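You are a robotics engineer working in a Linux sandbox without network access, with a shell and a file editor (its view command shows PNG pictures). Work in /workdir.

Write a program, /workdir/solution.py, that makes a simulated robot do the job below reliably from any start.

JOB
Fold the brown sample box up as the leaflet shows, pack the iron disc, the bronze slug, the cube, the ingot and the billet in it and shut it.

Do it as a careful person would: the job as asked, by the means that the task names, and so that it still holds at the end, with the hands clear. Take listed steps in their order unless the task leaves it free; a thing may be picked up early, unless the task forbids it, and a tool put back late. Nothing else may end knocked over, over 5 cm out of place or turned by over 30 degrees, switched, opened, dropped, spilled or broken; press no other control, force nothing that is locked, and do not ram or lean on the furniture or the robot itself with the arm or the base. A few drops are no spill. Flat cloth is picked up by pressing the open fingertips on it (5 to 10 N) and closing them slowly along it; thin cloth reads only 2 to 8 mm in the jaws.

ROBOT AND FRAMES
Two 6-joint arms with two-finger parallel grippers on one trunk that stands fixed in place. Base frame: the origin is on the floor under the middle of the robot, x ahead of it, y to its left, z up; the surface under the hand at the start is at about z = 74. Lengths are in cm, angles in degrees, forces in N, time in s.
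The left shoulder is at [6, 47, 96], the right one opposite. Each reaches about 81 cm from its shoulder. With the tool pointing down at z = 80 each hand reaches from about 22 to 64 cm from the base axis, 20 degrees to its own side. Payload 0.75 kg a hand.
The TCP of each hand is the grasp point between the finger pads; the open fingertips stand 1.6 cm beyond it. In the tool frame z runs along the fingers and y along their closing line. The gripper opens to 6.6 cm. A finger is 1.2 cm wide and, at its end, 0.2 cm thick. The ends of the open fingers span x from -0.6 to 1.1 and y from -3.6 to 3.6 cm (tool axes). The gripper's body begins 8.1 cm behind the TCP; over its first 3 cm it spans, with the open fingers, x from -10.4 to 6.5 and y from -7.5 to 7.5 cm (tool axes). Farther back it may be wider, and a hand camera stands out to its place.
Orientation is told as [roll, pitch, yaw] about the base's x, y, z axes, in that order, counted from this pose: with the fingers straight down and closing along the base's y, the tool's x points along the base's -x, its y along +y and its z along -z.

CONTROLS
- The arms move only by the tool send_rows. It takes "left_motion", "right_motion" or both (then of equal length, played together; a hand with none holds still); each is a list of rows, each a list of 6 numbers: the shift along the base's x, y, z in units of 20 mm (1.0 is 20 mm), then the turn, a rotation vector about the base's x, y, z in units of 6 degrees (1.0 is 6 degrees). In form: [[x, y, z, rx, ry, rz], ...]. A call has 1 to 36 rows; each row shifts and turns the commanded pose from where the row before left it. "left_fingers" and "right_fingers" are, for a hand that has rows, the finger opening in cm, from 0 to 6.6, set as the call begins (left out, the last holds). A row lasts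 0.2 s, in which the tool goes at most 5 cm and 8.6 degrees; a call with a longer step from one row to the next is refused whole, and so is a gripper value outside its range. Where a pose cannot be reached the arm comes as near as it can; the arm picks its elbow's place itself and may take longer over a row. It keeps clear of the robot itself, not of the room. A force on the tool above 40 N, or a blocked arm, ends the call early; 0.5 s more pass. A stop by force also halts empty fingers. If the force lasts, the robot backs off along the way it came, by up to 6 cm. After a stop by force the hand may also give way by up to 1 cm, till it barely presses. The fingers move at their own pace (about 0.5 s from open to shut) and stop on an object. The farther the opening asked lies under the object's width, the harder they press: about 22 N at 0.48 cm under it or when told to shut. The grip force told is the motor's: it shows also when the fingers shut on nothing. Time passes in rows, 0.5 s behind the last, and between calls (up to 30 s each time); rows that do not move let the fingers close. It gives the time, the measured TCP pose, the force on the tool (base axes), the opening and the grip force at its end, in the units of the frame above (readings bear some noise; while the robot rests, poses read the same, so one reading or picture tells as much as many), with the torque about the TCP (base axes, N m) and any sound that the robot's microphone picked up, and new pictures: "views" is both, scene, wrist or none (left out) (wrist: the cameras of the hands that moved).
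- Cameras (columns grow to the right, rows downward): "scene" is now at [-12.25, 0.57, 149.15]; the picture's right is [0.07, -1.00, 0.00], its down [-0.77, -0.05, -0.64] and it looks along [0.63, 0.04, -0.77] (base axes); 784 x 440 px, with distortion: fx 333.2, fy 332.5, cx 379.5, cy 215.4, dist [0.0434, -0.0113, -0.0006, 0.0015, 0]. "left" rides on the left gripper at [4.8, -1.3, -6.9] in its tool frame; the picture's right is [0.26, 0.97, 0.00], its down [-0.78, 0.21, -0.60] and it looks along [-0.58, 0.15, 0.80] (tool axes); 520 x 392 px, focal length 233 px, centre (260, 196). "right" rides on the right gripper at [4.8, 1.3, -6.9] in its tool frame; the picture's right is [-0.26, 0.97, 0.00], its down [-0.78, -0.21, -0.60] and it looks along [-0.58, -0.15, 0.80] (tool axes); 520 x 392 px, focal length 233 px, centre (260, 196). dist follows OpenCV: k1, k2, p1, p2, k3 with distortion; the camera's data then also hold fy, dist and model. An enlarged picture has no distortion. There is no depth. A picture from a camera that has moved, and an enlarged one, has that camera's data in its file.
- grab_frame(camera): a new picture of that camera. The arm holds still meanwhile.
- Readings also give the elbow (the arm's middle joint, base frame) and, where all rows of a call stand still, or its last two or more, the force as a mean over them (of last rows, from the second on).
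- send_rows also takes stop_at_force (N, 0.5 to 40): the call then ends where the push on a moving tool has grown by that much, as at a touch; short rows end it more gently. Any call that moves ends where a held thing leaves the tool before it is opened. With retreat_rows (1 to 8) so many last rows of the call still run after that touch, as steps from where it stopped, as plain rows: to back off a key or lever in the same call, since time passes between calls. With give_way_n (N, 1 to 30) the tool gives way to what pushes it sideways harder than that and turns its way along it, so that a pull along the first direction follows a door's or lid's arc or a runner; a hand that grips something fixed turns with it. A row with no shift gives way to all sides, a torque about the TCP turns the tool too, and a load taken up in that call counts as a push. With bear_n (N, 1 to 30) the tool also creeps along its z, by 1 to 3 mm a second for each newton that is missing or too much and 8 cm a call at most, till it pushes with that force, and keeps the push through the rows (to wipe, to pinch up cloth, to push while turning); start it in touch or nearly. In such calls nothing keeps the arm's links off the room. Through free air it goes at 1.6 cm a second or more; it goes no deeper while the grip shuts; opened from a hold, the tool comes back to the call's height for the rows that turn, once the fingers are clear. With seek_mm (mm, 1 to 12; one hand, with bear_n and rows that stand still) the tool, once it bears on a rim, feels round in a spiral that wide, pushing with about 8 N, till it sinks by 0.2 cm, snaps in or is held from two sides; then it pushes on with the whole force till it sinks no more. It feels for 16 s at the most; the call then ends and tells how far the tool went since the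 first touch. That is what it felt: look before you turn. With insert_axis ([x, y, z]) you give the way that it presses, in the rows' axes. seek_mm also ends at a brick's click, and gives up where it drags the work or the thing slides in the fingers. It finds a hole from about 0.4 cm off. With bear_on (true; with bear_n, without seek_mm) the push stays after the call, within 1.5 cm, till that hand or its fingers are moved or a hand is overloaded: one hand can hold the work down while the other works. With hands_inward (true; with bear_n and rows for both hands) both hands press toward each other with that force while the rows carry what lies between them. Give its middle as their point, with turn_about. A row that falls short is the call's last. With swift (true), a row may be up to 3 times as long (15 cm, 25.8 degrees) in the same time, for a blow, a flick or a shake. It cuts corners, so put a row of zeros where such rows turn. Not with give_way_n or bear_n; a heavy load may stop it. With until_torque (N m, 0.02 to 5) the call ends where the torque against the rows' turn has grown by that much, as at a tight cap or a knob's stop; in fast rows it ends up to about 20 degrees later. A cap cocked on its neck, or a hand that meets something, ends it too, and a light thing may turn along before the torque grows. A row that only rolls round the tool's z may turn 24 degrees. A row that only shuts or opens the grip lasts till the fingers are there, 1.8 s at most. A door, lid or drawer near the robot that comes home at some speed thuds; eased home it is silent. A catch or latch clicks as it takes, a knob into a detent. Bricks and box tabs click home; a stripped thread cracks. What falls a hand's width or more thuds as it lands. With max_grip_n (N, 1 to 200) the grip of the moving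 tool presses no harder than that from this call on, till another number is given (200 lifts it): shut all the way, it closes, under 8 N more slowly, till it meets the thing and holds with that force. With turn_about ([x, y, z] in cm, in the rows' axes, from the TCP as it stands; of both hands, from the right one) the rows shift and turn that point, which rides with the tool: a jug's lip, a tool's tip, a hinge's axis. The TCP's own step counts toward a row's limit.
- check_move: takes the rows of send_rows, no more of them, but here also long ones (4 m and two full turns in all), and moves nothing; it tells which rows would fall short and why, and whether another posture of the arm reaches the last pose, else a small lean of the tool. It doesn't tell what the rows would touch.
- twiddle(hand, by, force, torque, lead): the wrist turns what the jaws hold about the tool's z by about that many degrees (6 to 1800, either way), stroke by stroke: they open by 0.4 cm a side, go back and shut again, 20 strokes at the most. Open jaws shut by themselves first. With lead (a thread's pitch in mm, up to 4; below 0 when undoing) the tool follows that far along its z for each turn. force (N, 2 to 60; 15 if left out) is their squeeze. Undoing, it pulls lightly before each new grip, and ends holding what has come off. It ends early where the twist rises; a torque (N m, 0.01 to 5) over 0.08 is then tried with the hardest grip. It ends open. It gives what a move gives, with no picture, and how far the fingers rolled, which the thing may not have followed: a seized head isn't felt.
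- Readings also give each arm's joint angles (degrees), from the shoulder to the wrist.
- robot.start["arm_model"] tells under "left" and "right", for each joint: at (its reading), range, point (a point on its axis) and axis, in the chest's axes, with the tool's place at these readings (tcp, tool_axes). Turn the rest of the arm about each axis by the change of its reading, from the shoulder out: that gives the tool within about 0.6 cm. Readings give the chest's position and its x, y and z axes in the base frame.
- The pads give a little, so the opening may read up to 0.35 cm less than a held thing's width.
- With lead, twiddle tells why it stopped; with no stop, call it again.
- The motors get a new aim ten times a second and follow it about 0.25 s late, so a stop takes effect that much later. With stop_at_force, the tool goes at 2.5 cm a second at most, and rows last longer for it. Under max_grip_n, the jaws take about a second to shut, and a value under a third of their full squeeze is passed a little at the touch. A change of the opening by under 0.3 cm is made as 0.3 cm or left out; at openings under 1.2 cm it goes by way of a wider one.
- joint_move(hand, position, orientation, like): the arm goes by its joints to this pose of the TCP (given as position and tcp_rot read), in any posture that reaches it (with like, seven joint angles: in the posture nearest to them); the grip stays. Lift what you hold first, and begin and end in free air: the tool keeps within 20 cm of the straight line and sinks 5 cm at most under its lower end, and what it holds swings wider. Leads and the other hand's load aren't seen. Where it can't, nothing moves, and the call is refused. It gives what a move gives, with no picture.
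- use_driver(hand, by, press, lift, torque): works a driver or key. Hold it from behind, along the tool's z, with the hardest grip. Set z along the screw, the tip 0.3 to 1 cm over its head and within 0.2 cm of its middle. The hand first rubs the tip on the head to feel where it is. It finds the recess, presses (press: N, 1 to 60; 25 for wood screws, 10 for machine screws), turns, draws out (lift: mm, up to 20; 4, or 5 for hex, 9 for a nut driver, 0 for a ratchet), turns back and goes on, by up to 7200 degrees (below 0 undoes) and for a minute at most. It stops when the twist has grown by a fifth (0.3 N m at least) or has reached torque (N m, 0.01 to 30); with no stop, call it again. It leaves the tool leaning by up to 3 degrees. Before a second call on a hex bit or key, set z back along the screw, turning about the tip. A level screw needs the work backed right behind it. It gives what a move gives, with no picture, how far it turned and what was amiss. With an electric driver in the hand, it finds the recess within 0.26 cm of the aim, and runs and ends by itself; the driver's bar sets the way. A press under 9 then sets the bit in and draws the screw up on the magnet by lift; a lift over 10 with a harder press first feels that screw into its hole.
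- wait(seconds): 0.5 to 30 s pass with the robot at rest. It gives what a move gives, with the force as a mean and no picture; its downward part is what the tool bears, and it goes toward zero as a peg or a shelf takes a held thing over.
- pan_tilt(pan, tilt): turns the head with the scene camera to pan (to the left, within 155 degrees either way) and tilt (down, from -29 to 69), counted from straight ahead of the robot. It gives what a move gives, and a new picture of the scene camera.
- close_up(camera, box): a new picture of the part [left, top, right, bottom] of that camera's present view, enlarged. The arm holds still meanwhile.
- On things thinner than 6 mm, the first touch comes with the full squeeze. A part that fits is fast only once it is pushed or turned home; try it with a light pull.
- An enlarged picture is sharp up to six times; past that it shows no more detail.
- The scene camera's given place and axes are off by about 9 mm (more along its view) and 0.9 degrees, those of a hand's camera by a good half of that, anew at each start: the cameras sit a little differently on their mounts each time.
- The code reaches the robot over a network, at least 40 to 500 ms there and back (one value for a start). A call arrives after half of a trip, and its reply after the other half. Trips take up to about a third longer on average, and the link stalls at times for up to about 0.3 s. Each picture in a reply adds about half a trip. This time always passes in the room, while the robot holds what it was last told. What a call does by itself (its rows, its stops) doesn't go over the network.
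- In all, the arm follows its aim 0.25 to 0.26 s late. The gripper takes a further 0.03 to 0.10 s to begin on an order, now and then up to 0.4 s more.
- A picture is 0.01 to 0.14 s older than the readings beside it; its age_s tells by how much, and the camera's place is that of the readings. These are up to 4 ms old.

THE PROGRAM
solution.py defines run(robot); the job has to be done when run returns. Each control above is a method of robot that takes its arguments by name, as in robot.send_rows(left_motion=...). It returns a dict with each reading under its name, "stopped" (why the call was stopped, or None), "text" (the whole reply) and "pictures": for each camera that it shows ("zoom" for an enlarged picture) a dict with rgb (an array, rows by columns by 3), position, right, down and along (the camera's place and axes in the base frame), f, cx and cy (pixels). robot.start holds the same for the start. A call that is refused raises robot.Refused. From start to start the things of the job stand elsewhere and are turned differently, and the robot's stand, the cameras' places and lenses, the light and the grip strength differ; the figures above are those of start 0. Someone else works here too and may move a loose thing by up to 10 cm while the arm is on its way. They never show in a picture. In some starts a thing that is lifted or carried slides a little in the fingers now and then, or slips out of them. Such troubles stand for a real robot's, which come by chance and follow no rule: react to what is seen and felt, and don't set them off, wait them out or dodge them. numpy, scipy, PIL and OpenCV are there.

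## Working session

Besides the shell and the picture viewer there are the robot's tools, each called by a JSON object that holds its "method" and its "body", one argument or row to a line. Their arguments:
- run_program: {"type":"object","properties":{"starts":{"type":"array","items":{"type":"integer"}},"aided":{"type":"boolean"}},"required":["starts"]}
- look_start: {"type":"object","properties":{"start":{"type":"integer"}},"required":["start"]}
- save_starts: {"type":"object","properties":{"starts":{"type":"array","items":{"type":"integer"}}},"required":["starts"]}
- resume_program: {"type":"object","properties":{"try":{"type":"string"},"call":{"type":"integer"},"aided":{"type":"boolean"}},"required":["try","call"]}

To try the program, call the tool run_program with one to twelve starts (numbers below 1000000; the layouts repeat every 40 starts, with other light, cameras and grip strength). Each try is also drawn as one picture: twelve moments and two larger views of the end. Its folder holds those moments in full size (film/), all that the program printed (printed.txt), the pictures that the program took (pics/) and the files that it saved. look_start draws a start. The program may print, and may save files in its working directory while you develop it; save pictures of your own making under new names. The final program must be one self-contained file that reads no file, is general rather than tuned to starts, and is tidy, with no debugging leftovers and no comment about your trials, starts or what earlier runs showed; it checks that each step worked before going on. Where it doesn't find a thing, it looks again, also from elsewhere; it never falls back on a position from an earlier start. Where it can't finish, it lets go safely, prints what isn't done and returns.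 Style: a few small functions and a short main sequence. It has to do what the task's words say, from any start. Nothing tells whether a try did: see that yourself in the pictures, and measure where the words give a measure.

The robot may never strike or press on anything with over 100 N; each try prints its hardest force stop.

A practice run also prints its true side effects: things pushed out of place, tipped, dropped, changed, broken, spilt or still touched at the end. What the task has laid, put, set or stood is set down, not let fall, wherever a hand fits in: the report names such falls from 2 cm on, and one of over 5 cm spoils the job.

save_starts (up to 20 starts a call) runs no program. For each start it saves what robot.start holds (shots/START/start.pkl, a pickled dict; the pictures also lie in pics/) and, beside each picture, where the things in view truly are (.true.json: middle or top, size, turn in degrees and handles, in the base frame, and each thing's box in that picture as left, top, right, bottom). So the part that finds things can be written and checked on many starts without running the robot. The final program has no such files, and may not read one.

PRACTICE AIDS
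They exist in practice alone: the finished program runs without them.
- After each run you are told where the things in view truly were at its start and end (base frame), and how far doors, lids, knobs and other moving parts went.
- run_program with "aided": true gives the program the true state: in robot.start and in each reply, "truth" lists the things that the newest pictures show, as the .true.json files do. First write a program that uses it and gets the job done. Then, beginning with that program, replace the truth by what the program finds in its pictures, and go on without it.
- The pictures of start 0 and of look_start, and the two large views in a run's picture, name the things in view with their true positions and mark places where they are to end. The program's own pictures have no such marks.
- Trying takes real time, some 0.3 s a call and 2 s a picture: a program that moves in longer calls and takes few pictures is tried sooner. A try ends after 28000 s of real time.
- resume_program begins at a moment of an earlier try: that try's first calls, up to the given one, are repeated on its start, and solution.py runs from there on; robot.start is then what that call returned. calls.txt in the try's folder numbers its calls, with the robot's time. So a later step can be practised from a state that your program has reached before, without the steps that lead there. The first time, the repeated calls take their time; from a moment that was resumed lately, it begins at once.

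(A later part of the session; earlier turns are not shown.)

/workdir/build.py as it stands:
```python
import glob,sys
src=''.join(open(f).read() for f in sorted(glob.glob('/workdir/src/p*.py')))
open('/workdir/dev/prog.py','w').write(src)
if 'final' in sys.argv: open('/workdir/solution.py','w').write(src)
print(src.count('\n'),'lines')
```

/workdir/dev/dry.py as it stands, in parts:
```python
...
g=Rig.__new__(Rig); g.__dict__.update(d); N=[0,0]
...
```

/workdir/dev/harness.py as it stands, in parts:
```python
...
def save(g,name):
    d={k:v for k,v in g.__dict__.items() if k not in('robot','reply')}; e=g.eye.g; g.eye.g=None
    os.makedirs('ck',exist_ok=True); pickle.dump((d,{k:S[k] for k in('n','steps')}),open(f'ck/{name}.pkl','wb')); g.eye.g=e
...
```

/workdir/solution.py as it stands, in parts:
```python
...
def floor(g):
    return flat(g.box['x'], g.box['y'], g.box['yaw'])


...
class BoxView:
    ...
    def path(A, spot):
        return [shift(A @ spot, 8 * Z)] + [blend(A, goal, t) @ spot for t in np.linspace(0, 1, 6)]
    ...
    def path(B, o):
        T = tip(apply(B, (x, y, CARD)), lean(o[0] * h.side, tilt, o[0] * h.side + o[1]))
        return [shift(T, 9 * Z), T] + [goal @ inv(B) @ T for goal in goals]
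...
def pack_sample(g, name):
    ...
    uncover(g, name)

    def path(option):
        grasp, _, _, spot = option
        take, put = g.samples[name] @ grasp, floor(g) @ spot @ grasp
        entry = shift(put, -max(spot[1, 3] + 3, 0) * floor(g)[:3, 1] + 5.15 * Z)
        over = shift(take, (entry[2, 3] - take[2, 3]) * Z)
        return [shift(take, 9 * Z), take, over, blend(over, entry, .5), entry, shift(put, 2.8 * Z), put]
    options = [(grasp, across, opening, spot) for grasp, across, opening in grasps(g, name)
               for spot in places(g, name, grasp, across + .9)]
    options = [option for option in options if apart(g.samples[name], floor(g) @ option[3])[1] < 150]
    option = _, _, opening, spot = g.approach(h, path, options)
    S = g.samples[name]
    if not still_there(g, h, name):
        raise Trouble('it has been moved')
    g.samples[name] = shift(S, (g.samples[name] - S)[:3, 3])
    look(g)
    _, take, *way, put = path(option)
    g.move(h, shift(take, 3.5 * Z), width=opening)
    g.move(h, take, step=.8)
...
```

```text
truly, at the start (base frame, cm): brown sample box middle [39.1, -37.9, 74.1], turned -178.0 degrees; iron disc middle [50.8, 11.4, 75.9], turned -26.0 degrees; brown sample box inside top [39.1, -38.1, 74.3], turned -178.0 degrees; bronze slug middle [42.0, 9.3, 75.9], turned -19.0 degrees; cube middle [48.7, 3.2, 76.0], turned -12.0 degrees; ingot middle [39.9, 1.2, 75.9], turned -5.0 degrees; billet middle [46.6, -4.9, 75.9], turned 2.0 degrees; round robin board middle [44.8, 4.1, 74.5], turned -14.0 degrees; brown sample box front wall middle [38.8, -27.5, 74.1], turned to -0.0 degrees (shut 90.0, open 0.0); brown sample box wall top middle [38.7, -24.9, 74.1], turned to -0.0 degrees (shut 90.0, open 0.0); brown sample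 box right front ear middle [27.4, -27.6, 74.1], turned to -0.0 degrees (shut 90.0, open 0.0); brown sample box right side middle [27.7, -38.3, 74.1], turned to 0.0 degrees (shut 90.0, open 0.0); brown sample box inner wall middle [38.6, -22.4, 74.1], turned to 0.0 degrees (shut 90.0, open 0.0); brown sample box left front ear middle [50.2, -26.9, 74.1], turned to -0.0 degrees (shut 90.0, open 0.0); brown sample box left side middle [50.5, -37.6, 74.1], turned to 0.0 degrees (shut 90.0, open 0.0); brown sample box back wall middle [39.5, -48.3, 74.1], turned to -0.0 degrees (shut 90.0, open 0.0)
truly, at the end (base frame, cm): brown sample box middle [37.8, -21.4, 74.1], turned -179.0 degrees; iron disc middle [41.2, -24.0, 75.2], turned -26.0 degrees; brown sample box inside top [37.8, -21.6, 74.3], turned -179.0 degrees; bronze slug middle [34.0, -23.7, 75.2], turned -20.0 degrees; cube middle [37.8, -18.5, 75.3], turned 2.0 degrees; ingot middle [42.4, -18.3, 75.2], turned 90.0 degrees; billet middle [33.2, -18.8, 75.2], turned -89.0 degrees; brown sample box right back ear middle [31.3, -29.3, 76.4], turned to 89.4 degrees (shut 90.0, open 0.0); brown sample box back wall middle [37.9, -29.7, 76.4], turned to 87.4 degrees (shut 90.0, open 0.0); brown sample box right lid wing middle [29.4, -22.0, 76.6], turned to 99.9 degrees (shut 90.0, open 0.0); brown sample box lid middle [37.8, -22.1, 78.3], turned to 95.1 degrees (shut 90.0, open 0.0); brown sample box right side middle [28.6, -21.5, 76.4], turned to 90.3 degrees (shut 90.0, open 0.0); brown sample box left back ear middle [44.5, -29.2, 76.4], turned to 89.4 degrees (shut 90.0, open 0.0); brown sample box left lid wing middle [46.5, -21.8, 76.6], turned to 87.9 degrees (shut 90.0, open 0.0); brown sample box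 wall top middle [37.7, -13.6, 78.6], turned to 94.8 degrees (shut 90.0, open 0.0); brown sample box right front ear middle [31.4, -13.7, 76.4], turned to 89.6 degrees (shut 90.0, open 0.0)
truly, parts that move: brown sample box front wall turns from 90 (shut) to 0 (open) degrees: -0 at the start, -0 to 90.4 on the way, 89.4 at the end; brown sample box wall top turns from 90 (shut) to 0 (open) degrees: -0 at the start, -0 to 98.1 on the way, 94.8 at the end; brown sample box right front ear turns from 90 (shut) to 0 (open) degrees: -0 at the start, -11.2 to 129.9 on the way, 89.6 at the end; brown sample box right side turns from 90 (shut) to 0 (open) degrees: 0 at the start, 0 to 139.8 on the way, 90.3 at the end; brown sample box inner wall turns from 90 (shut) to 0 (open) degrees: 0 at the start, 0 to 108.4 on the way, 84.3 at the end; brown sample box left front ear turns from 90 (shut) to 0 (open) degrees: -0 at the start, -12.8 to 128.2 on the way, 89.6 at the end; brown sample box left side turns from 90 (shut) to 0 (open) degrees: 0 at the start, -0.5 to 140.6 on the way, 89.8 at the end; brown sample box back wall turns from 90 (shut) to 0 (open) degrees: -0 at the start, -1.4 to 87.6 on the way, 87.4 at the end

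start 252: the program ran to its end; ended at 898 s after 616 calls; force stops 0; side effects: none; picture: runs/114_start252/film.png
truly, at the start (base frame, cm): brown sample box middle [46.3, -18.5, 74.1], turned -169.0 degrees; iron disc middle [41.3, 27.6, 75.9], turned 55.0 degrees; brown sample box inside top [46.3, -18.7, 74.3], turned -169.0 degrees; bronze slug middle [42.0, 18.6, 75.9], turned 62.0 degrees; cube middle [49.0, 24.3, 76.0], turned 69.0 degrees; ingot middle [49.8, 15.3, 75.9], turned 76.0 degrees; billet middle [56.7, 21.0, 75.9], turned 83.0 degrees; brown sample box right front ear middle [33.1, -10.2, 74.1], turned to -0.0 degrees (shut 90.0, open 0.0); brown sample box right side middle [35.1, -20.7, 74.1], turned to 0.0 degrees (shut 90.0, open 0.0); brown sample box front wall middle [44.3, -8.3, 74.1], turned to -0.0 degrees (shut 90.0, open 0.0); brown sample box wall top middle [43.9, -5.7, 74.1], turned to -0.0 degrees (shut 90.0, open 0.0); brown sample box inner wall middle [43.4, -3.2, 74.1], turned to 0.0 degrees (shut 90.0, open 0.0); brown sample box right back ear middle [37.1, -30.8, 74.1], turned to 0.0 degrees (shut 90.0, open 0.0); brown sample box back wall middle [48.3, -28.8, 74.1], turned to -0.0 degrees (shut 90.0, open 0.0); brown sample box left front ear middle [55.5, -5.9, 74.1], turned to -0.0 degrees (shut 90.0, open 0.0); round robin board middle [47.5, 20.6, 74.5], turned 67.0 degrees
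truly, at the end (base frame, cm): brown sample box middle [37.5, -18.1, 74.1], turned -180.0 degrees; iron disc middle [40.7, -20.3, 75.2], turned 57.0 degrees; brown sample box inside top [37.5, -18.2, 74.3], turned -180.0 degrees; bronze slug middle [34.0, -20.5, 75.2], turned 64.0 degrees; cube middle [37.4, -14.9, 75.3], turned 90.0 degrees; ingot middle [42.1, -15.0, 75.2], turned 92.0 degrees; brown sample box right back ear middle [30.9, -25.9, 76.4], turned to 89.4 degrees (shut 90.0, open 0.0); brown sample box back wall middle [37.5, -26.3, 76.4], turned to 87.4 degrees (shut 90.0, open 0.0); brown sample box right lid wing middle [28.9, -18.6, 76.6], turned to 96.1 degrees (shut 90.0, open 0.0); brown sample box lid middle [37.5, -18.8, 78.3], turned to 95.1 degrees (shut 90.0, open 0.0); brown sample box left back ear middle [44.1, -25.9, 76.4], turned to 89.4 degrees (shut 90.0, open 0.0); brown sample box right side middle [28.3, -18.1, 76.4], turned to 90.3 degrees (shut 90.0, open 0.0); brown sample box left lid wing middle [46.0, -18.5, 76.6], turned to 94.7 degrees (shut 90.0, open 0.0); brown sample box left side middle [46.6, -18.0, 76.4], turned to 89.7 degrees (shut 90.0, open 0.0)
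truly, parts that move: brown sample box right front ear turns from 90 (shut) to 0 (open) degrees: -0 at the start, -12.7 to 127.3 on the way, 89.6 at the end; brown sample box right side turns from 90 (shut) to 0 (open) degrees: 0 at the start, 0 to 140.5 on the way, 90.3 at the end; brown sample box front wall turns from 90 (shut) to 0 (open) degrees: -0 at the start, -0 to 90.5 on the way, 89.4 at the end; brown sample box wall top turns from 90 (shut) to 0 (open) degrees: -0 at the start, -0 to 97.7 on the way, 93.9 at the end; brown sample box inner wall turns from 90 (shut) to 0 (open) degrees: 0 at the start, 0 to 109.8 on the way, 85.2 at the end; brown sample box right back ear turns from 90 (shut) to 0 (open) degrees: 0 at the start, -12.7 to 157.9 on the way, 89.4 at the end; brown sample box back wall turns from 90 (shut) to 0 (open) degrees: -0 at the start, -1.5 to 87.5 on the way, 87.4 at the end; brown sample box left front ear turns from 90 (shut) to 0 (open) degrees: -0 at the start, -11 to 127 on the way, 89.6 at the end
slide the board aside: something is under the fingers

start 254: the program ran to its end; ended at 1011 s after 608 calls; force stops 0; side effects: none; picture: runs/114_start254/film.png
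truly, at the start (base frame, cm): brown sample box middle [50.3, -27.8, 74.1], turned 161.0 degrees; iron disc middle [61.0, 12.4, 75.9], turned -44.0 degrees; brown sample box inside top [50.2, -27.9, 74.3], turned 161.0 degrees; bronze slug middle [52.0, 13.1, 75.9], turned -37.0 degrees; cube middle [56.5, 5.3, 76.0], turned -30.0 degrees; ingot middle [47.5, 6.1, 75.9], turned -23.0 degrees; billet middle [52.0, -1.8, 75.9], turned -16.0 degrees; brown sample box right side middle [39.5, -24.0, 74.1], turned to 0.0 degrees (shut 90.0, open 0.0); brown sample box right back ear middle [36.1, -33.8, 74.1], turned to 0.0 degrees (shut 90.0, open 0.0); round robin board middle [53.1, 7.4, 74.5], turned -32.0 degrees; brown sample box right front ear middle [43.0, -13.9, 74.1], turned to -0.0 degrees (shut 90.0, open 0.0); brown sample box back wall middle [46.8, -37.6, 74.1], turned to -0.0 degrees (shut 90.0, open 0.0); brown sample box front wall middle [53.7, -17.9, 74.1], turned to -0.0 degrees (shut 90.0, open 0.0); brown sample box right lid wing middle [33.6, -43.8, 74.1], turned to 0.0 degrees (shut 90.0, open 0.0); brown sample box wall top middle [54.6, -15.5, 74.1], turned to -0.0 degrees (shut 90.0, open 0.0); brown sample box lid middle [43.5, -46.9, 74.1], turned to 0.0 degrees (shut 90.0, open 0.0)
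truly, at the end (base frame, cm): brown sample box middle [37.9, -17.8, 74.1], turned -180.0 degrees; brown sample box inside top [37.9, -18.0, 74.3], turned -180.0 degrees; cube middle [37.9, -15.5, 75.3], turned -180.0 degrees; ingot middle [42.3, -14.8, 75.2], turned 90.0 degrees; billet middle [33.4, -14.8, 75.2], turned 90.0 degrees; brown sample box right back ear middle [31.3, -25.7, 76.4], turned to 89.4 degrees (shut 90.0, open 0.0); brown sample box back wall middle [37.9, -26.1, 76.4], turned to 87.4 degrees (shut 90.0, open 0.0); brown sample box right lid wing middle [29.4, -18.4, 76.6], turned to 97.8 degrees (shut 90.0, open 0.0); brown sample box left back ear middle [44.5, -25.6, 76.4], turned to 89.4 degrees (shut 90.0, open 0.0); brown sample box lid middle [37.9, -18.5, 78.3], turned to 95.1 degrees (shut 90.0, open 0.0); brown sample box right side middle [28.7, -17.9, 76.4], turned to 90.0 degrees (shut 90.0, open 0.0); brown sample box left lid wing middle [46.4, -18.3, 76.6], turned to 96.1 degrees (shut 90.0, open 0.0); brown sample box left side middle [47.0, -17.8, 76.4], turned to 89.8 degrees (shut 90.0, open 0.0)
truly, parts that move: brown sample box right side turns from 90 (shut) to 0 (open) degrees: 0 at the start, 0 to 141.8 on the way, 90 at the end; brown sample box right back ear turns from 90 (shut) to 0 (open) degrees: 0 at the start, -15.8 to 158.8 on the way, 89.4 at the end; brown sample box right front ear turns from 90 (shut) to 0 (open) degrees: -0 at the start, -15.9 to 128.4 on the way, 89.6 at the end; brown sample box back wall turns from 90 (shut) to 0 (open) degrees: -0 at the start, -1.4 to 90.6 on the way, 87.4 at the end; brown sample box front wall turns from 90 (shut) to 0 (open) degrees: -0 at the start, -0 to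 89.9 on the way, 89.4 at the end; brown sample box right lid wing turns from 90 (shut) to 0 (open) degrees: 0 at the start, 0 to 172 on the way, 97.8 at the end; brown sample box wall top turns from 90 (shut) to 0 (open) degrees: -0 at the start, -0 to 97.7 on the way, 94.7 at the end; brown sample box lid turns from 90 (shut) to 0 (open) degrees: 0 at the start, -4.4 to 95.1 on the way, 95.1 at the end

start 257: the program ran to its end; ended at 1015 s after 650 calls; force stops 0; side effects: none; picture: runs/114_start257/film.png
truly, at the start (base frame, cm): brown sample box middle [40.6, -32.4, 74.1], turned -164.0 degrees; iron disc middle [48.8, -5.5, 75.9], turned -132.0 degrees; brown sample box inside top [40.6, -32.6, 74.3], turned -164.0 degrees; bronze slug middle [49.1, 3.5, 75.9], turned -125.0 degrees; cube middle [41.5, -1.3, 76.0], turned -118.0 degrees; ingot middle [41.8, 7.7, 75.9], turned -111.0 degrees; billet middle [34.2, 2.8, 75.9], turned -104.0 degrees; brown sample box right side middle [29.6, -35.6, 74.1], turned to 0.0 degrees (shut 90.0, open 0.0); brown sample box front wall middle [37.7, -22.4, 74.1], turned to -0.0 degrees (shut 90.0, open 0.0); brown sample box back wall middle [43.5, -42.4, 74.1], turned to -0.0 degrees (shut 90.0, open 0.0); brown sample box right front ear middle [26.7, -25.4, 74.1], turned to -0.0 degrees (shut 90.0, open 0.0); brown sample box right back ear middle [32.5, -45.6, 74.1], turned to 0.0 degrees (shut 90.0, open 0.0); brown sample box wall top middle [36.9, -19.9, 74.1], turned to -0.0 degrees (shut 90.0, open 0.0); brown sample box inner wall middle [36.2, -17.5, 74.1], turned to 0.0 degrees (shut 90.0, open 0.0); brown sample box left side middle [51.5, -29.2, 74.1], turned to 0.0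 degrees (shut 90.0, open 0.0); round robin board middle [43.4, 2.2, 74.5], turned -120.0 degrees
truly, at the end (base frame, cm): brown sample box middle [37.9, -22.8, 74.1], turned 180.0 degrees; iron disc middle [41.2, -25.4, 75.2], turned -132.0 degrees; brown sample box inside top [37.9, -22.9, 74.3], turned 180.0 degrees; cube middle [38.0, -19.8, 75.3], turned -92.0 degrees; billet middle [33.6, -19.7, 75.2], turned -90.0 degrees; brown sample box right back ear middle [31.3, -30.6, 76.4], turned to 89.4 degrees (shut 90.0, open 0.0); brown sample box back wall middle [37.9, -31.0, 76.4], turned to 87.4 degrees (shut 90.0, open 0.0); brown sample box right lid wing middle [29.4, -23.2, 76.6], turned to 95.0 degrees (shut 90.0, open 0.0); brown sample box lid middle [37.9, -23.5, 78.3], turned to 94.8 degrees (shut 90.0, open 0.0); brown sample box right side middle [28.8, -22.7, 76.4], turned to 90.3 degrees (shut 90.0, open 0.0); brown sample box left back ear middle [44.5, -30.6, 76.4], turned to 89.4 degrees (shut 90.0, open 0.0); brown sample box left lid wing middle [46.4, -23.3, 76.6], turned to 96.3 degrees (shut 90.0, open 0.0); brown sample box wall top middle [38.0, -14.9, 78.6], turned to 93.7 degrees (shut 90.0, open 0.0); brown sample box right front ear middle [31.7, -14.9, 76.4], turned to 89.6 degrees (shut 90.0, open 0.0); brown sample box left side middle [47.1, -22.8, 76.4], turned to 89.7 degrees (shut 90.0, open 0.0); brown sample box lid flap middle [37.9, -15.7, 76.2], turned to 84.7 degrees (shut 90.0, open 0.0)
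truly, parts that move: brown sample box right side turns from 90 (shut) to 0 (open) degrees: 0 at the start, -0.1 to 141.5 on the way, 90.3 at the end; brown sample box front wall turns from 90 (shut) to 0 (open) degrees: -0 at the start, -0 to 90 on the way, 89.4 at the end; brown sample box back wall turns from 90 (shut) to 0 (open) degrees: -0 at the start, -1.5 to 87.4 on the way, 87.4 at the end; brown sample box right front ear turns from 90 (shut) to 0 (open) degrees: -0 at the start, -14.7 to 127.7 on the way, 89.6 at the end; brown sample box right back ear turns from 90 (shut) to 0 (open) degrees: 0 at the start, -14.7 to 158 on the way, 89.4 at the end; brown sample box wall top turns from 90 (shut) to 0 (open) degrees: -0 at the start, -0 to 97.5 on the way, 93.7 at the end; brown sample box inner wall turns from 90 (shut) to 0 (open) degrees: 0 at the start, 0 to 110.2 on the way, 85.4 at the end; brown sample box left side turns from 90 (shut) to 0 (open) degrees: 0 at the start, -0.9 to 139.7 on the way, 89.7 at the end

start 259: the program ran to its end; ended at 1032 s after 676 calls; force stops 0; side effects: none; picture: runs/114_start259/film.png
truly, at the start (base frame, cm): brown sample box middle [43.5, -24.6, 74.1], turned -156.0 degrees; iron disc middle [34.7, 9.7, 75.9], turned 165.0 degrees; brown sample box inside top [43.6, -24.7, 74.3], turned -156.0 degrees; bronze slug middle [42.9, 13.4, 75.9], turned 172.0 degrees; cube middle [35.2, 18.1, 76.0], turned 179.0 degrees; ingot middle [43.4, 21.8, 75.9], turned -174.0 degrees; billet middle [35.7, 26.5, 75.9], turned -167.0 degrees; round robin board middle [39.2, 17.9, 74.5], turned 177.0 degrees; brown sample box wall top middle [38.3, -12.6, 74.1], turned to -0.0 degrees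 (shut 90.0, open 0.0); brown sample box inner wall middle [37.3, -10.3, 74.1], turned to 0.0 degrees (shut 90.0, open 0.0); brown sample box right front ear middle [28.8, -19.4, 74.1], turned to -0.0 degrees (shut 90.0, open 0.0); brown sample box front wall middle [39.3, -15.0, 74.1], turned to -0.0 degrees (shut 90.0, open 0.0); brown sample box right side middle [33.0, -29.1, 74.1], turned to 0.0 degrees (shut 90.0, open 0.0); brown sample box left front ear middle [49.7, -10.2, 74.1], turned to -0.0 degrees (shut 90.0, open 0.0); brown sample box left side middle [54.0, -20.0, 74.1], turned to 0.0 degrees (shut 90.0, open 0.0); brown sample box right back ear middle [37.2, -38.6, 74.1], turned to 0.0 degrees (shut 90.0, open 0.0)
truly, at the end (base frame, cm): brown sample box middle [36.6, -17.6, 74.1], turned -180.0 degrees; brown sample box inside top [36.6, -17.8, 74.3], turned -180.0 degrees; brown sample box right back ear middle [30.0, -25.5, 76.4], turned to 89.4 degrees (shut 90.0, open 0.0); brown sample box back wall middle [36.6, -25.9, 76.4], turned to 87.3 degrees (shut 90.0, open 0.0); brown sample box left back ear middle [43.2, -25.4, 76.4], turned to 89.4 degrees (shut 90.0, open 0.0); brown sample box lid middle [36.6, -18.3, 78.4], turned to 94.3 degrees (shut 90.0, open 0.0); brown sample box right lid wing middle [28.0, -18.1, 76.7], turned to 94.7 degrees (shut 90.0, open 0.0); brown sample box right side middle [27.4, -17.6, 76.4], turned to 89.8 degrees (shut 90.0, open 0.0); brown sample box left lid wing middle [45.1, -18.0, 76.7], turned to 95.6 degrees (shut 90.0, open 0.0); round robin board middle [38.5, 17.3, 74.5], turned 176.0 degrees; brown sample box left side middle [45.7, -17.6, 76.4], turned to 89.8 degrees (shut 90.0, open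 0.0)
truly, parts that move: brown sample box wall top turns from 90 (shut) to 0 (open) degrees: -0 at the start, -0 to 97.8 on the way, 94.8 at the end; brown sample box inner wall turns from 90 (shut) to 0 (open) degrees: 0 at the start, 0 to 107.7 on the way, 84.3 at the end; brown sample box right front ear turns from 90 (shut) to 0 (open) degrees: -0 at the start, -12.5 to 128.9 on the way, 89.6 at the end; brown sample box front wall turns from 90 (shut) to 0 (open) degrees: -0 at the start, -0 to 89.9 on the way, 89.4 at the end; brown sample box right side turns from 90 (shut) to 0 (open) degrees: 0 at the start, 0 to 140.4 on the way, 89.8 at the end; brown sample box left front ear turns from 90 (shut) to 0 (open) degrees: -0 at the start, -11.7 to 129 on the way, 89.6 at the end; brown sample box left side turns from 90 (shut) to 0 (open) degrees: 0 at the start, -0.6 to 140.1 on the way, 89.8 at the end; brown sample box right back ear turns from 90 (shut) to 0 (open) degrees: 0 at the start, -12.5 to 158 on the way, 89.4 at the end
crease the back wall: refused: it found no way there; nothing moved
crease the back wall: stopped in row 8 (left hand): the held thing left the tool; the commanded pose is now the measured one

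start 261: the program ran to its end; ended at 975 s after 597 calls; force stops 0; side effects: none; picture: runs/114_start261/film.png
truly, at the start (base frame, cm): brown sample box middle [44.0, -20.6, 74.1], turned -163.0 degrees; iron disc middle [36.5, 10.4, 75.9], turned 128.0 degrees; brown sample box inside top [44.0, -20.7, 74.3], turned -163.0 degrees; bronze slug middle [45.3, 8.5, 75.9], turned 135.0 degrees; cube middle [41.9, 16.9, 76.0], turned 142.0 degrees; ingot middle [50.7, 15.0, 75.9], turned 149.0 degrees; billet middle [47.3, 23.3, 75.9], turned 156.0 degrees; brown sample box front wall middle [40.8, -10.6, 74.1], turned to -0.0 degrees (shut 90.0, open 0.0); brown sample box wall top middle [40.1, -8.2, 74.1], turned to -0.0 degrees (shut 90.0, open 0.0); brown sample box inner wall middle [39.3, -5.7, 74.1], turned to 0.0 degrees (shut 90.0, open 0.0); brown sample box right front ear middle [29.9, -13.8, 74.1], turned to -0.0 degrees (shut 90.0, open 0.0); brown sample box left front ear middle [51.7, -7.0, 74.1], turned to -0.0 degrees (shut 90.0, open 0.0); brown sample box right side middle [33.1, -24.0, 74.1], turned to 0.0 degrees (shut 90.0, open 0.0); brown sample box left side middle [54.9, -17.2, 74.1], turned to 0.0 degrees (shut 90.0, open 0.0); round robin board middle [45.0, 14.4, 74.5], turned 140.0 degrees; brown sample box back wall middle [47.1, -30.5, 74.1], turned to -0.0 degrees (shut 90.0, open 0.0)
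truly, at the end (base frame, cm): brown sample box middle [37.2, -17.8, 74.1], turned -180.0 degrees; iron disc middle [40.8, -20.1, 75.2], turned 133.0 degrees; brown sample box inside top [37.2, -17.9, 74.3], turned -180.0 degrees; brown sample box right back ear middle [30.7, -25.7, 76.4], turned to 89.4 degrees (shut 90.0, open 0.0); brown sample box back wall middle [37.3, -26.0, 76.4], turned to 87.4 degrees (shut 90.0, open 0.0); brown sample box right lid wing middle [28.7, -18.3, 76.6], turned to 95.9 degrees (shut 90.0, open 0.0); brown sample box left back ear middle [43.9, -25.6, 76.4], turned to 89.4 degrees (shut 90.0, open 0.0); brown sample box lid middle [37.2, -18.5, 78.3], turned to 94.9 degrees (shut 90.0, open 0.0); brown sample box right side middle [28.1, -17.8, 76.4], turned to 90.0 degrees (shut 90.0, open 0.0); brown sample box left lid wing middle [45.8, -18.2, 76.6], turned to 94.5 degrees (shut 90.0, open 0.0); brown sample box left side middle [46.4, -17.7, 76.4], turned to 89.8 degrees (shut 90.0, open 0.0)
truly, parts that move: brown sample box front wall turns from 90 (shut) to 0 (open) degrees: -0 at the start, -0 to 90.5 on the way, 89.4 at the end; brown sample box wall top turns from 90 (shut) to 0 (open) degrees: -0 at the start, -0 to 97.6 on the way, 94.7 at the end; brown sample box inner wall turns from 90 (shut) to 0 (open) degrees: 0 at the start, 0 to 108.7 on the way, 84.3 at the end; brown sample box right front ear turns from 90 (shut) to 0 (open) degrees: -0 at the start, -17.1 to 127.6 on the way, 89.6 at the end; brown sample box left front ear turns from 90 (shut) to 0 (open) degrees: -0 at the start, -10.7 to 131.3 on the way, 89.6 at the end; brown sample box right side turns from 90 (shut) to 0 (open) degrees: 0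 at the start, 0 to 142.2 on the way, 90 at the end; brown sample box left side turns from 90 (shut) to 0 (open) degrees: 0 at the start, -0.5 to 139.6 on the way, 89.8 at the end; brown sample box back wall turns from 90 (shut) to 0 (open) degrees: -0 at the start, -1.4 to 87.7 on the way, 87.4 at the end

start 266: the program ran to its end; ended at 1024 s after 615 calls; force stops 0; side effects: none; picture: runs/114_start266/film.png
truly, at the start (base frame, cm): brown sample box middle [45.5, -28.1, 74.1], turned -156.0 degrees; iron disc middle [52.8, 23.1, 75.9], turned -17.0 degrees; brown sample box inside top [45.6, -28.2, 74.3], turned -156.0 degrees; bronze slug middle [44.4, 19.6, 75.9], turned -10.0 degrees; cube middle [52.0, 14.7, 76.0], turned -3.0 degrees; ingot middle [43.6, 11.3, 75.9], turned 4.0 degrees; billet middle [51.2, 6.4, 75.9], turned 11.0 degrees; round robin board middle [48.0, 15.0, 74.5], turned -5.0 degrees; brown sample box front wall middle [41.2, -18.6, 74.1], turned to -0.0 degrees (shut 90.0, open 0.0); brown sample box right front ear middle [30.7, -23.0, 74.1], turned to -0.0 degrees (shut 90.0, open 0.0); brown sample box wall top middle [40.1, -16.2, 74.1], turned to -0.0 degrees (shut 90.0, open 0.0); brown sample box inner wall middle [39.1, -13.9, 74.1], turned to 0.0 degrees (shut 90.0, open 0.0); brown sample box right side middle [35.1, -32.8, 74.1], turned to 0.0 degrees (shut 90.0, open 0.0); brown sample box left front ear middle [51.5, -13.6, 74.1], turned to -0.0 degrees (shut 90.0, open 0.0); brown sample box left side middle [55.9, -23.3, 74.1], turned to 0.0 degrees (shut 90.0, open 0.0); brown sample box right back ear middle [39.4, -42.2, 74.1], turned to 0.0 degrees (shut 90.0, open 0.0)
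truly, at the end (base frame, cm): brown sample box middle [36.6, -18.2, 74.1], turned 180.0 degrees; brown sample box inside top [36.6, -18.4, 74.3], turned 180.0 degrees; brown sample box right back ear middle [30.0, -26.1, 76.4], turned to 89.4 degrees (shut 90.0, open 0.0); brown sample box back wall middle [36.6, -26.5, 76.4], turned to 87.4 degrees (shut 90.0, open 0.0); brown sample box left back ear middle [43.2, -26.1, 76.4], turned to 89.4 degrees (shut 90.0, open 0.0); brown sample box right lid wing middle [28.1, -18.7, 76.6], turned to 96.2 degrees (shut 90.0, open 0.0); brown sample box lid middle [36.6, -18.9, 78.3], turned to 95.1 degrees (shut 90.0, open 0.0); brown sample box right side middle [27.4, -18.2, 76.4], turned to 90.4 degrees (shut 90.0, open 0.0); brown sample box left lid wing middle [45.1, -18.7, 76.6], turned to 95.4 degrees (shut 90.0, open 0.0); brown sample box left side middle [45.7, -18.2, 76.4], turned to 89.7 degrees (shut 90.0, open 0.0)
truly, parts that move: brown sample box front wall turns from 90 (shut) to 0 (open) degrees: -0 at the start, -0 to 90 on the way, 89.4 at the end; brown sample box right front ear turns from 90 (shut) to 0 (open) degrees: -0 at the start, -14.8 to 129.9 on the way, 89.6 at the end; brown sample box wall top turns from 90 (shut) to 0 (open) degrees: -0 at the start, -0 to 97.8 on the way, 94.3 at the end; brown sample box inner wall turns from 90 (shut) to 0 (open) degrees: 0 at the start, 0 to 109.6 on the way, 84.8 at the end; brown sample box right side turns from 90 (shut) to 0 (open) degrees: 0 at the start, 0 to 141.5 on the way, 90.4 at the end; brown sample box left front ear turns from 90 (shut) to 0 (open) degrees: -0 at the start, -9.9 to 128.3 on the way, 89.6 at the end; brown sample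 box left side turns from 90 (shut) to 0 (open) degrees: 0 at the start, -0.1 to 139.2 on the way, 89.7 at the end; brown sample box right back ear turns from 90 (shut) to 0 (open) degrees: 0 at the start, -14.8 to 158.4 on the way, 89.4 at the end

start 268: the program ran to its end; ended at 984 s after 652 calls; force stops 0; side effects: none; picture: runs/114_start268/film.png
truly, at the start (base frame, cm): brown sample box middle [38.2, -33.1, 74.1], turned -174.0 degrees; iron disc middle [29.8, -3.6, 75.9], turned 109.0 degrees; brown sample box inside top [38.2, -33.3, 74.3], turned -174.0 degrees; bronze slug middle [37.6, -8.2, 75.9], turned 116.0 degrees; cube middle [37.0, 0.8, 76.0], turned 123.0 degrees; ingot middle [44.8, -3.8, 75.9], turned 130.0 degrees; billet middle [44.2, 5.2, 75.9], turned 137.0 degrees; brown sample box back wall middle [39.3, -43.5, 74.1], turned to -0.0 degrees (shut 90.0, open 0.0); brown sample box left back ear middle [50.6, -42.2, 74.1], turned to 0.0 degrees (shut 90.0, open 0.0); brown sample box lid middle [40.3, -53.3, 74.1], turned to 0.0 degrees (shut 90.0, open 0.0); brown sample box right back ear middle [27.9, -44.6, 74.1], turned to 0.0 degrees (shut 90.0, open 0.0); brown sample box left side middle [49.5, -31.9, 74.1], turned to 0.0 degrees (shut 90.0, open 0.0); brown sample box right side middle [26.8, -34.3, 74.1], turned to 0.0 degrees (shut 90.0, open 0.0); brown sample box left lid wing middle [50.7, -52.5, 74.1], turned to 0.0 degrees (shut 90.0, open 0.0); brown sample box right lid wing middle [30.0, -54.7, 74.1], turned to 0.0 degrees (shut 90.0, open 0.0); round robin board middle [39.2, -2.5, 74.5], turned 121.0 degrees
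truly, at the end (base frame, cm): brown sample box middle [37.6, -27.8, 74.1], turned -180.0 degrees; brown sample box inside top [37.6, -28.0, 74.3], turned -180.0 degrees; bronze slug middle [33.9, -29.9, 75.2], turned 115.0 degrees; ingot middle [42.0, -24.2, 75.2], turned 93.0 degrees; billet middle [33.3, -24.7, 75.2], turned 88.0 degrees; brown sample box right back ear middle [31.1, -35.7, 76.4], turned to 89.4 degrees (shut 90.0, open 0.0); brown sample box back wall middle [37.7, -36.1, 76.4], turned to 87.4 degrees (shut 90.0, open 0.0); brown sample box right lid wing middle [29.1, -28.4, 76.6], turned to 96.2 degrees (shut 90.0, open 0.0); brown sample box lid middle [37.6, -28.5, 78.3], turned to 95.1 degrees (shut 90.0, open 0.0); brown sample box right side middle [28.5, -27.9, 76.4], turned to 90.1 degrees (shut 90.0, open 0.0); brown sample box left back ear middle [44.3, -35.6, 76.4], turned to 89.4 degrees (shut 90.0, open 0.0); brown sample box wall top middle [37.6, -20.0, 78.6], turned to 94.7 degrees (shut 90.0, open 0.0); brown sample box right front ear middle [31.3, -20.0, 76.4], turned to 89.6 degrees (shut 90.0, open 0.0); brown sample box left lid wing middle [46.2, -28.2, 76.6], turned to 96.0 degrees (shut 90.0, open 0.0); brown sample box lid flap middle [37.6, -20.8, 76.2], turned to 84.5 degrees (shut 90.0, open 0.0); brown sample box inner wall middle [37.6, -20.3, 76.4], turned to 84.4 degrees (shut 90.0, open 0.0)
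truly, parts that move: brown sample box back wall turns from 90 (shut) to 0 (open) degrees: -0 at the start, -1.4 to 87.6 on the way, 87.4 at the end; brown sample box left back ear turns from 90 (shut) to 0 (open) degrees: 0 at the start, -11.6 to 158.3 on the way, 89.4 at the end; brown sample box lid turns from 90 (shut) to 0 (open) degrees: 0 at the start, -5.6 to 95.1 on the way, 95.1 at the end; brown sample box right back ear turns from 90 (shut) to 0 (open) degrees: 0 at the start, -15.2 to 157 on the way, 89.4 at the end; brown sample box left side turns from 90 (shut) to 0 (open) degrees: 0 at the start, -0.8 to 140 on the way, 89.8 at the end; brown sample box right side turns from 90 (shut) to 0 (open) degrees: 0 at the start, 0 to 141.7 on the way, 90.1 at the end; brown sample box left lid wing turns from 90 (shut) to 0 (open) degrees: 0 at the start, 0 to 172 on the way, 96 at the end; brown sample box right lid wing turns from 90 (shut) to 0 (open) degrees: 0 at the start, -0.1 to 172 on the way, 96.2 at the end

start 273: the program ran to its end; ended at 969 s after 613 calls; force stops 0; side effects: none; picture: runs/114_start273/film.png
truly, at the start (base frame, cm): brown sample box middle [36.4, -23.6, 74.1], turned 169.0 degrees; iron disc middle [23.8, 19.4, 75.9], turned 95.0 degrees; brown sample box inside top [36.4, -23.8, 74.3], turned 169.0 degrees; bronze slug middle [30.2, 12.9, 75.9], turned 102.0 degrees; cube middle [31.8, 21.8, 76.0], turned 109.0 degrees; ingot middle [38.2, 15.4, 75.9], turned 116.0 degrees; billet middle [39.9, 24.3, 75.9], turned 123.0 degrees; round robin board middle [33.1, 18.0, 74.5], turned 107.0 degrees; brown sample box inner wall middle [39.5, -8.3, 74.1], turned to 0.0 degrees (shut 90.0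, open 0.0); brown sample box wall top middle [39.0, -10.8, 74.1], turned to -0.0 degrees (shut 90.0, open 0.0); brown sample box front wall middle [38.4, -13.4, 74.1], turned to -0.0 degrees (shut 90.0, open 0.0); brown sample box right front ear middle [27.3, -10.9, 74.1], turned to -0.0 degrees (shut 90.0, open 0.0); brown sample box right side middle [25.2, -21.3, 74.1], turned to 0.0 degrees (shut 90.0, open 0.0); brown sample box left front ear middle [49.7, -15.4, 74.1], turned to -0.0 degrees (shut 90.0, open 0.0); brown sample box left side middle [47.6, -25.9, 74.1], turned to 0.0 degrees (shut 90.0, open 0.0); brown sample box back wall middle [34.3, -33.8, 74.1], turned to -0.0 degrees (shut 90.0, open 0.0)
truly, at the end (base frame, cm): brown sample box middle [37.0, -17.7, 74.1], turned -180.0 degrees; brown sample box inside top [37.0, -17.9, 74.3], turned -180.0 degrees; brown sample box right back ear middle [30.5, -25.6, 76.4], turned to 89.4 degrees (shut 90.0, open 0.0); brown sample box back wall middle [37.1, -26.0, 76.4], turned to 87.4 degrees (shut 90.0, open 0.0); brown sample box left back ear middle [43.7, -25.5, 76.4], turned to 89.4 degrees (shut 90.0, open 0.0); brown sample box right lid wing middle [28.5, -18.3, 76.6], turned to 95.0 degrees (shut 90.0, open 0.0); brown sample box lid middle [37.0, -18.4, 78.3], turned to 95.1 degrees (shut 90.0, open 0.0); brown sample box right side middle [27.9, -17.8, 76.4], turned to 90.2 degrees (shut 90.0, open 0.0); round robin board middle [32.0, 17.4, 74.5], turned 107.0 degrees; brown sample box left lid wing middle [45.5, -18.2, 76.6], turned to 96.0 degrees (shut 90.0, open 0.0); brown sample box left side middle [46.2, -17.7, 76.4], turned to 89.8 degrees (shut 90.0, open 0.0)
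truly, parts that move: brown sample box inner wall turns from 90 (shut) to 0 (open) degrees: 0 at the start, 0 to 108.8 on the way, 84.3 at the end; brown sample box wall top turns from 90 (shut) to 0 (open) degrees: -0 at the start, -0 to 97.6 on the way, 94.8 at the end; brown sample box front wall turns from 90 (shut) to 0 (open) degrees: -0 at the start, -0 to 89.9 on the way, 89.4 at the end; brown sample box right front ear turns from 90 (shut) to 0 (open) degrees: -0 at the start, -15.9 to 128.8 on the way, 89.6 at the end; brown sample box right side turns from 90 (shut) to 0 (open) degrees: 0 at the start, 0 to 141.8 on the way, 90.2 at the end; brown sample box left front ear turns from 90 (shut) to 0 (open) degrees: -0 at the start, -10.3 to 128.6 on the way, 89.6 at the end; brown sample box left side turns from 90 (shut) to 0 (open) degrees: 0 at the start, -0.1 to 139.4 on the way, 89.8 at the end; brown sample box back wall turns from 90 (shut) to 0 (open) degrees: -0 at the start, -1.4 to 87.5 on the way, 87.4 at the end
```

```bash
cd /workdir; cmp solution.py dev/good114/solution.py && cmp solution.py runs/114_start273/solution.py && echo same; for d in runs/114_start*; do echo "$d: $(cat $d/printed.txt | cut -c1-90 | tr '\n' '|')"; done; ls runs/114_start243/film; python3 - <<'E'
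import glob,os
from PIL import Image, ImageDraw
runs=sorted(glob.glob('/workdir/runs/114_start*'))
def sheet(ims,out,cols=3,w=520):
    h=int(w*ims[0][1].height/ims[0][1].width)
    W=Image.new('RGB',(w*cols,h*((len(ims)+cols-1)//cols)))
    for k,(n,i) in enumerate(ims):
        i=i.resize((w,h),Image.LANCZOS); ImageDraw.Draw(i).text((4,4),n,fill=(255,255,0)); W.paste(i,((k%cols)*w,(k//cols)*h))
    W.save(out)
packed=[];end=[]
for r in runs:
    z=sorted(glob.glob(r+'/pics/*_zoom.png'),key=lambda f:int(os.path.basename(f).split('_')[0]))
    n=r[-3:]
    packed.append((n,Image.open(z[-16 if n in('250','257','268') else -13]).convert('RGB')))
    end.append((n,Image.open(z[-1]).convert('RGB')))
sheet(packed,'/tmp/packed114.png'); sheet(end,'/tmp/end114.png')
E
```

```text
same
runs/114_start243: 
runs/114_start246: crease the front wall: stopped in row 12 (right hand): the held thing left the tool; the c|
runs/114_start248: 
runs/114_start250: 
runs/114_start252: slide the board aside: something is under the fingers|
runs/114_start254: 
runs/114_start257: 
runs/114_start259: crease the back wall: refused: it found no way there; nothing moved|crease the back wall: stopped in row 8 (left hand): the held thing left the tool; the comm|
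runs/114_start261: 
runs/114_start266: 
runs/114_start268: 
runs/114_start273: 
00_0s.png
01_33s.png
02_71s.png
03_128s.png
04_183s.png
05_258s.png
06_360s.png
07_502s.png
08_656s.png
09_819s.png
10_959s.png
11_1112s.png
```

View /tmp/packed114.png

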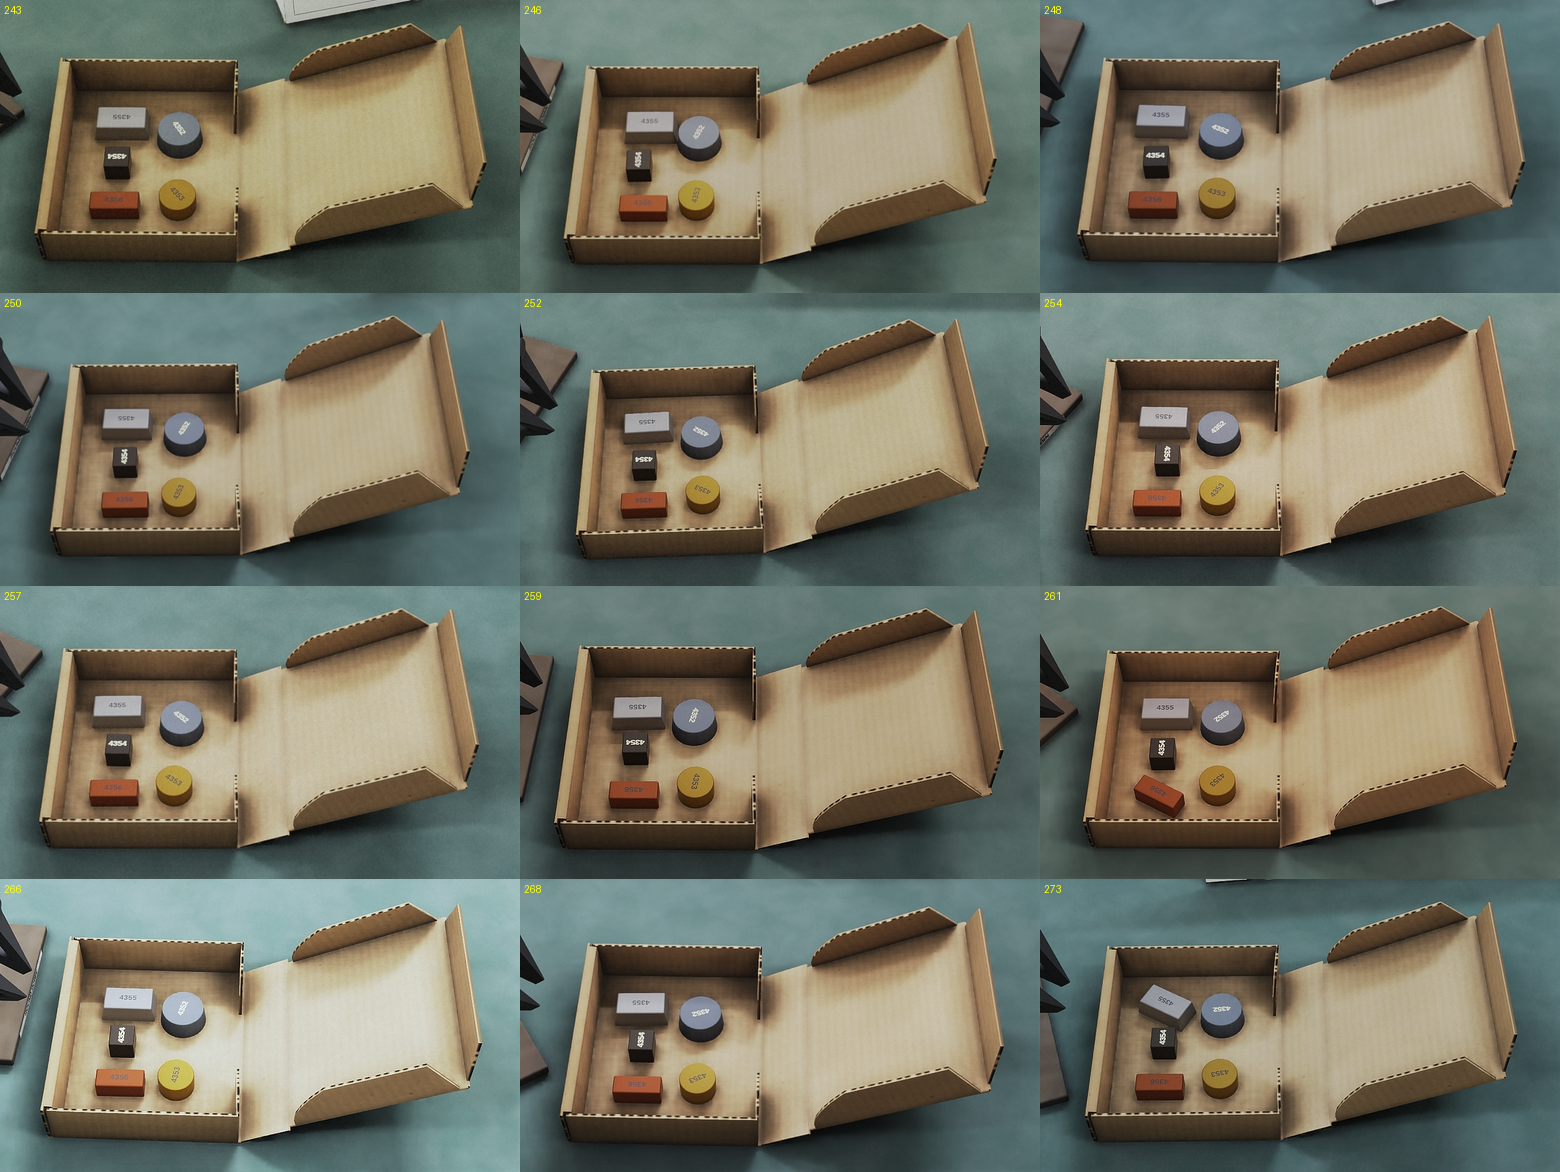

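View /tmp/end114.png

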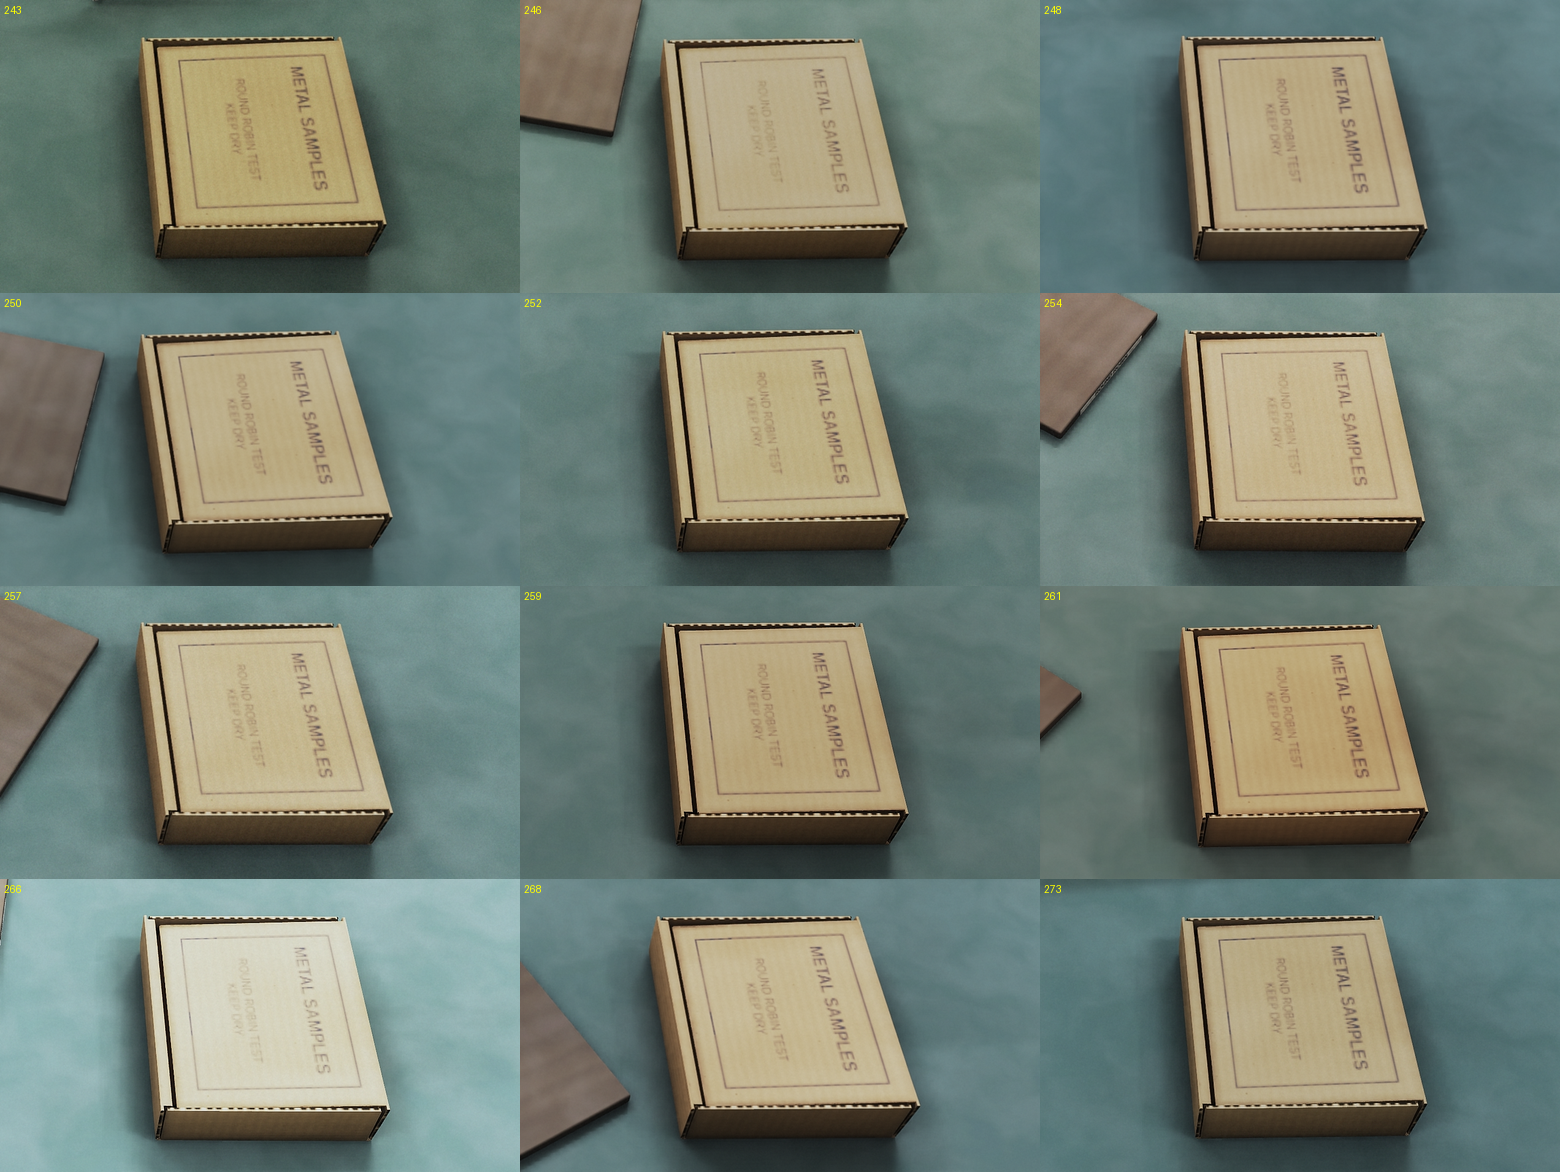

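```bash
cd /workdir && python3 - <<'E'
import sys; sys.path.insert(0,'dev'); from ed import *
sub(7,"grasp, _, _, spot = option","grasp, _, spot = option")
sub(7,"options = [(grasp, across, opening, spot) for","options = [(grasp, opening, spot) for")
sub(7,"floor(g) @ option[3])[1] < 150]","floor(g) @ option[2])[1] < 150]")
sub(7,"option = _, _, opening, spot = g.approach","option = _, opening, spot = g.approach")
E
python3 build.py final; python3 dev/dry.py 093_start18 | tail -1 | tail -c 160; awk 'length>120' solution.py | wc -l; grep -nE "open\(|import |pickle|truth|sys\." solution.py; grep -n "#" solution.py | cut -c1-130; diff solution.py dev/good114/solution.py; mkdir -p dev/good115 && cp src/*.py solution.py dev/good115/
```

```text
1553 lines
; push the box before the right hand [305, 98]; shut the lid [312, 101]; push the box out of the way [321, 105]; put the board back [328, 108]; done [336, 109]
0
6:from collections import namedtuple
8:import cv2
9:import numpy as np
10:from scipy.optimize import least_squares
11:from scipy.spatial import KDTree
12:from scipy.spatial.transform import Rotation
31:# ---------------------------------------------------------------- poses
104:# ---------------------------------------------------------------- the box
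183:# ---------------------------------------------------------------- the arms
387:# ---------------------------------------------------------------- pictures
644:# The top's length and width, the height, whether round, the top's colour (two tints, brightness), the place in the box.
745:# ---------------------------------------------------------------- calibration on the flat blank
870:# ---------------------------------------------------------------- moving things about on the table
1043:# ---------------------------------------------------------------- folding
1362:# ---------------------------------------------------------------- packing and shutting
1438c1438
<         grasp, _, spot = option
---
>         grasp, _, _, spot = option
1443c1443
<     options = [(grasp, opening, spot) for grasp, across, opening in grasps(g, name)
---
>     options = [(grasp, across, opening, spot) for grasp, across, opening in grasps(g, name)
1445,1446c1445,1446
<     options = [option for option in options if apart(g.samples[name], floor(g) @ option[2])[1] < 150]
<     option = _, opening, spot = g.approach(h, path, options)
---
>     options = [option for option in options if apart(g.samples[name], floor(g) @ option[3])[1] < 150]
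>     option = _, _, opening, spot = g.approach(h, path, options)
```

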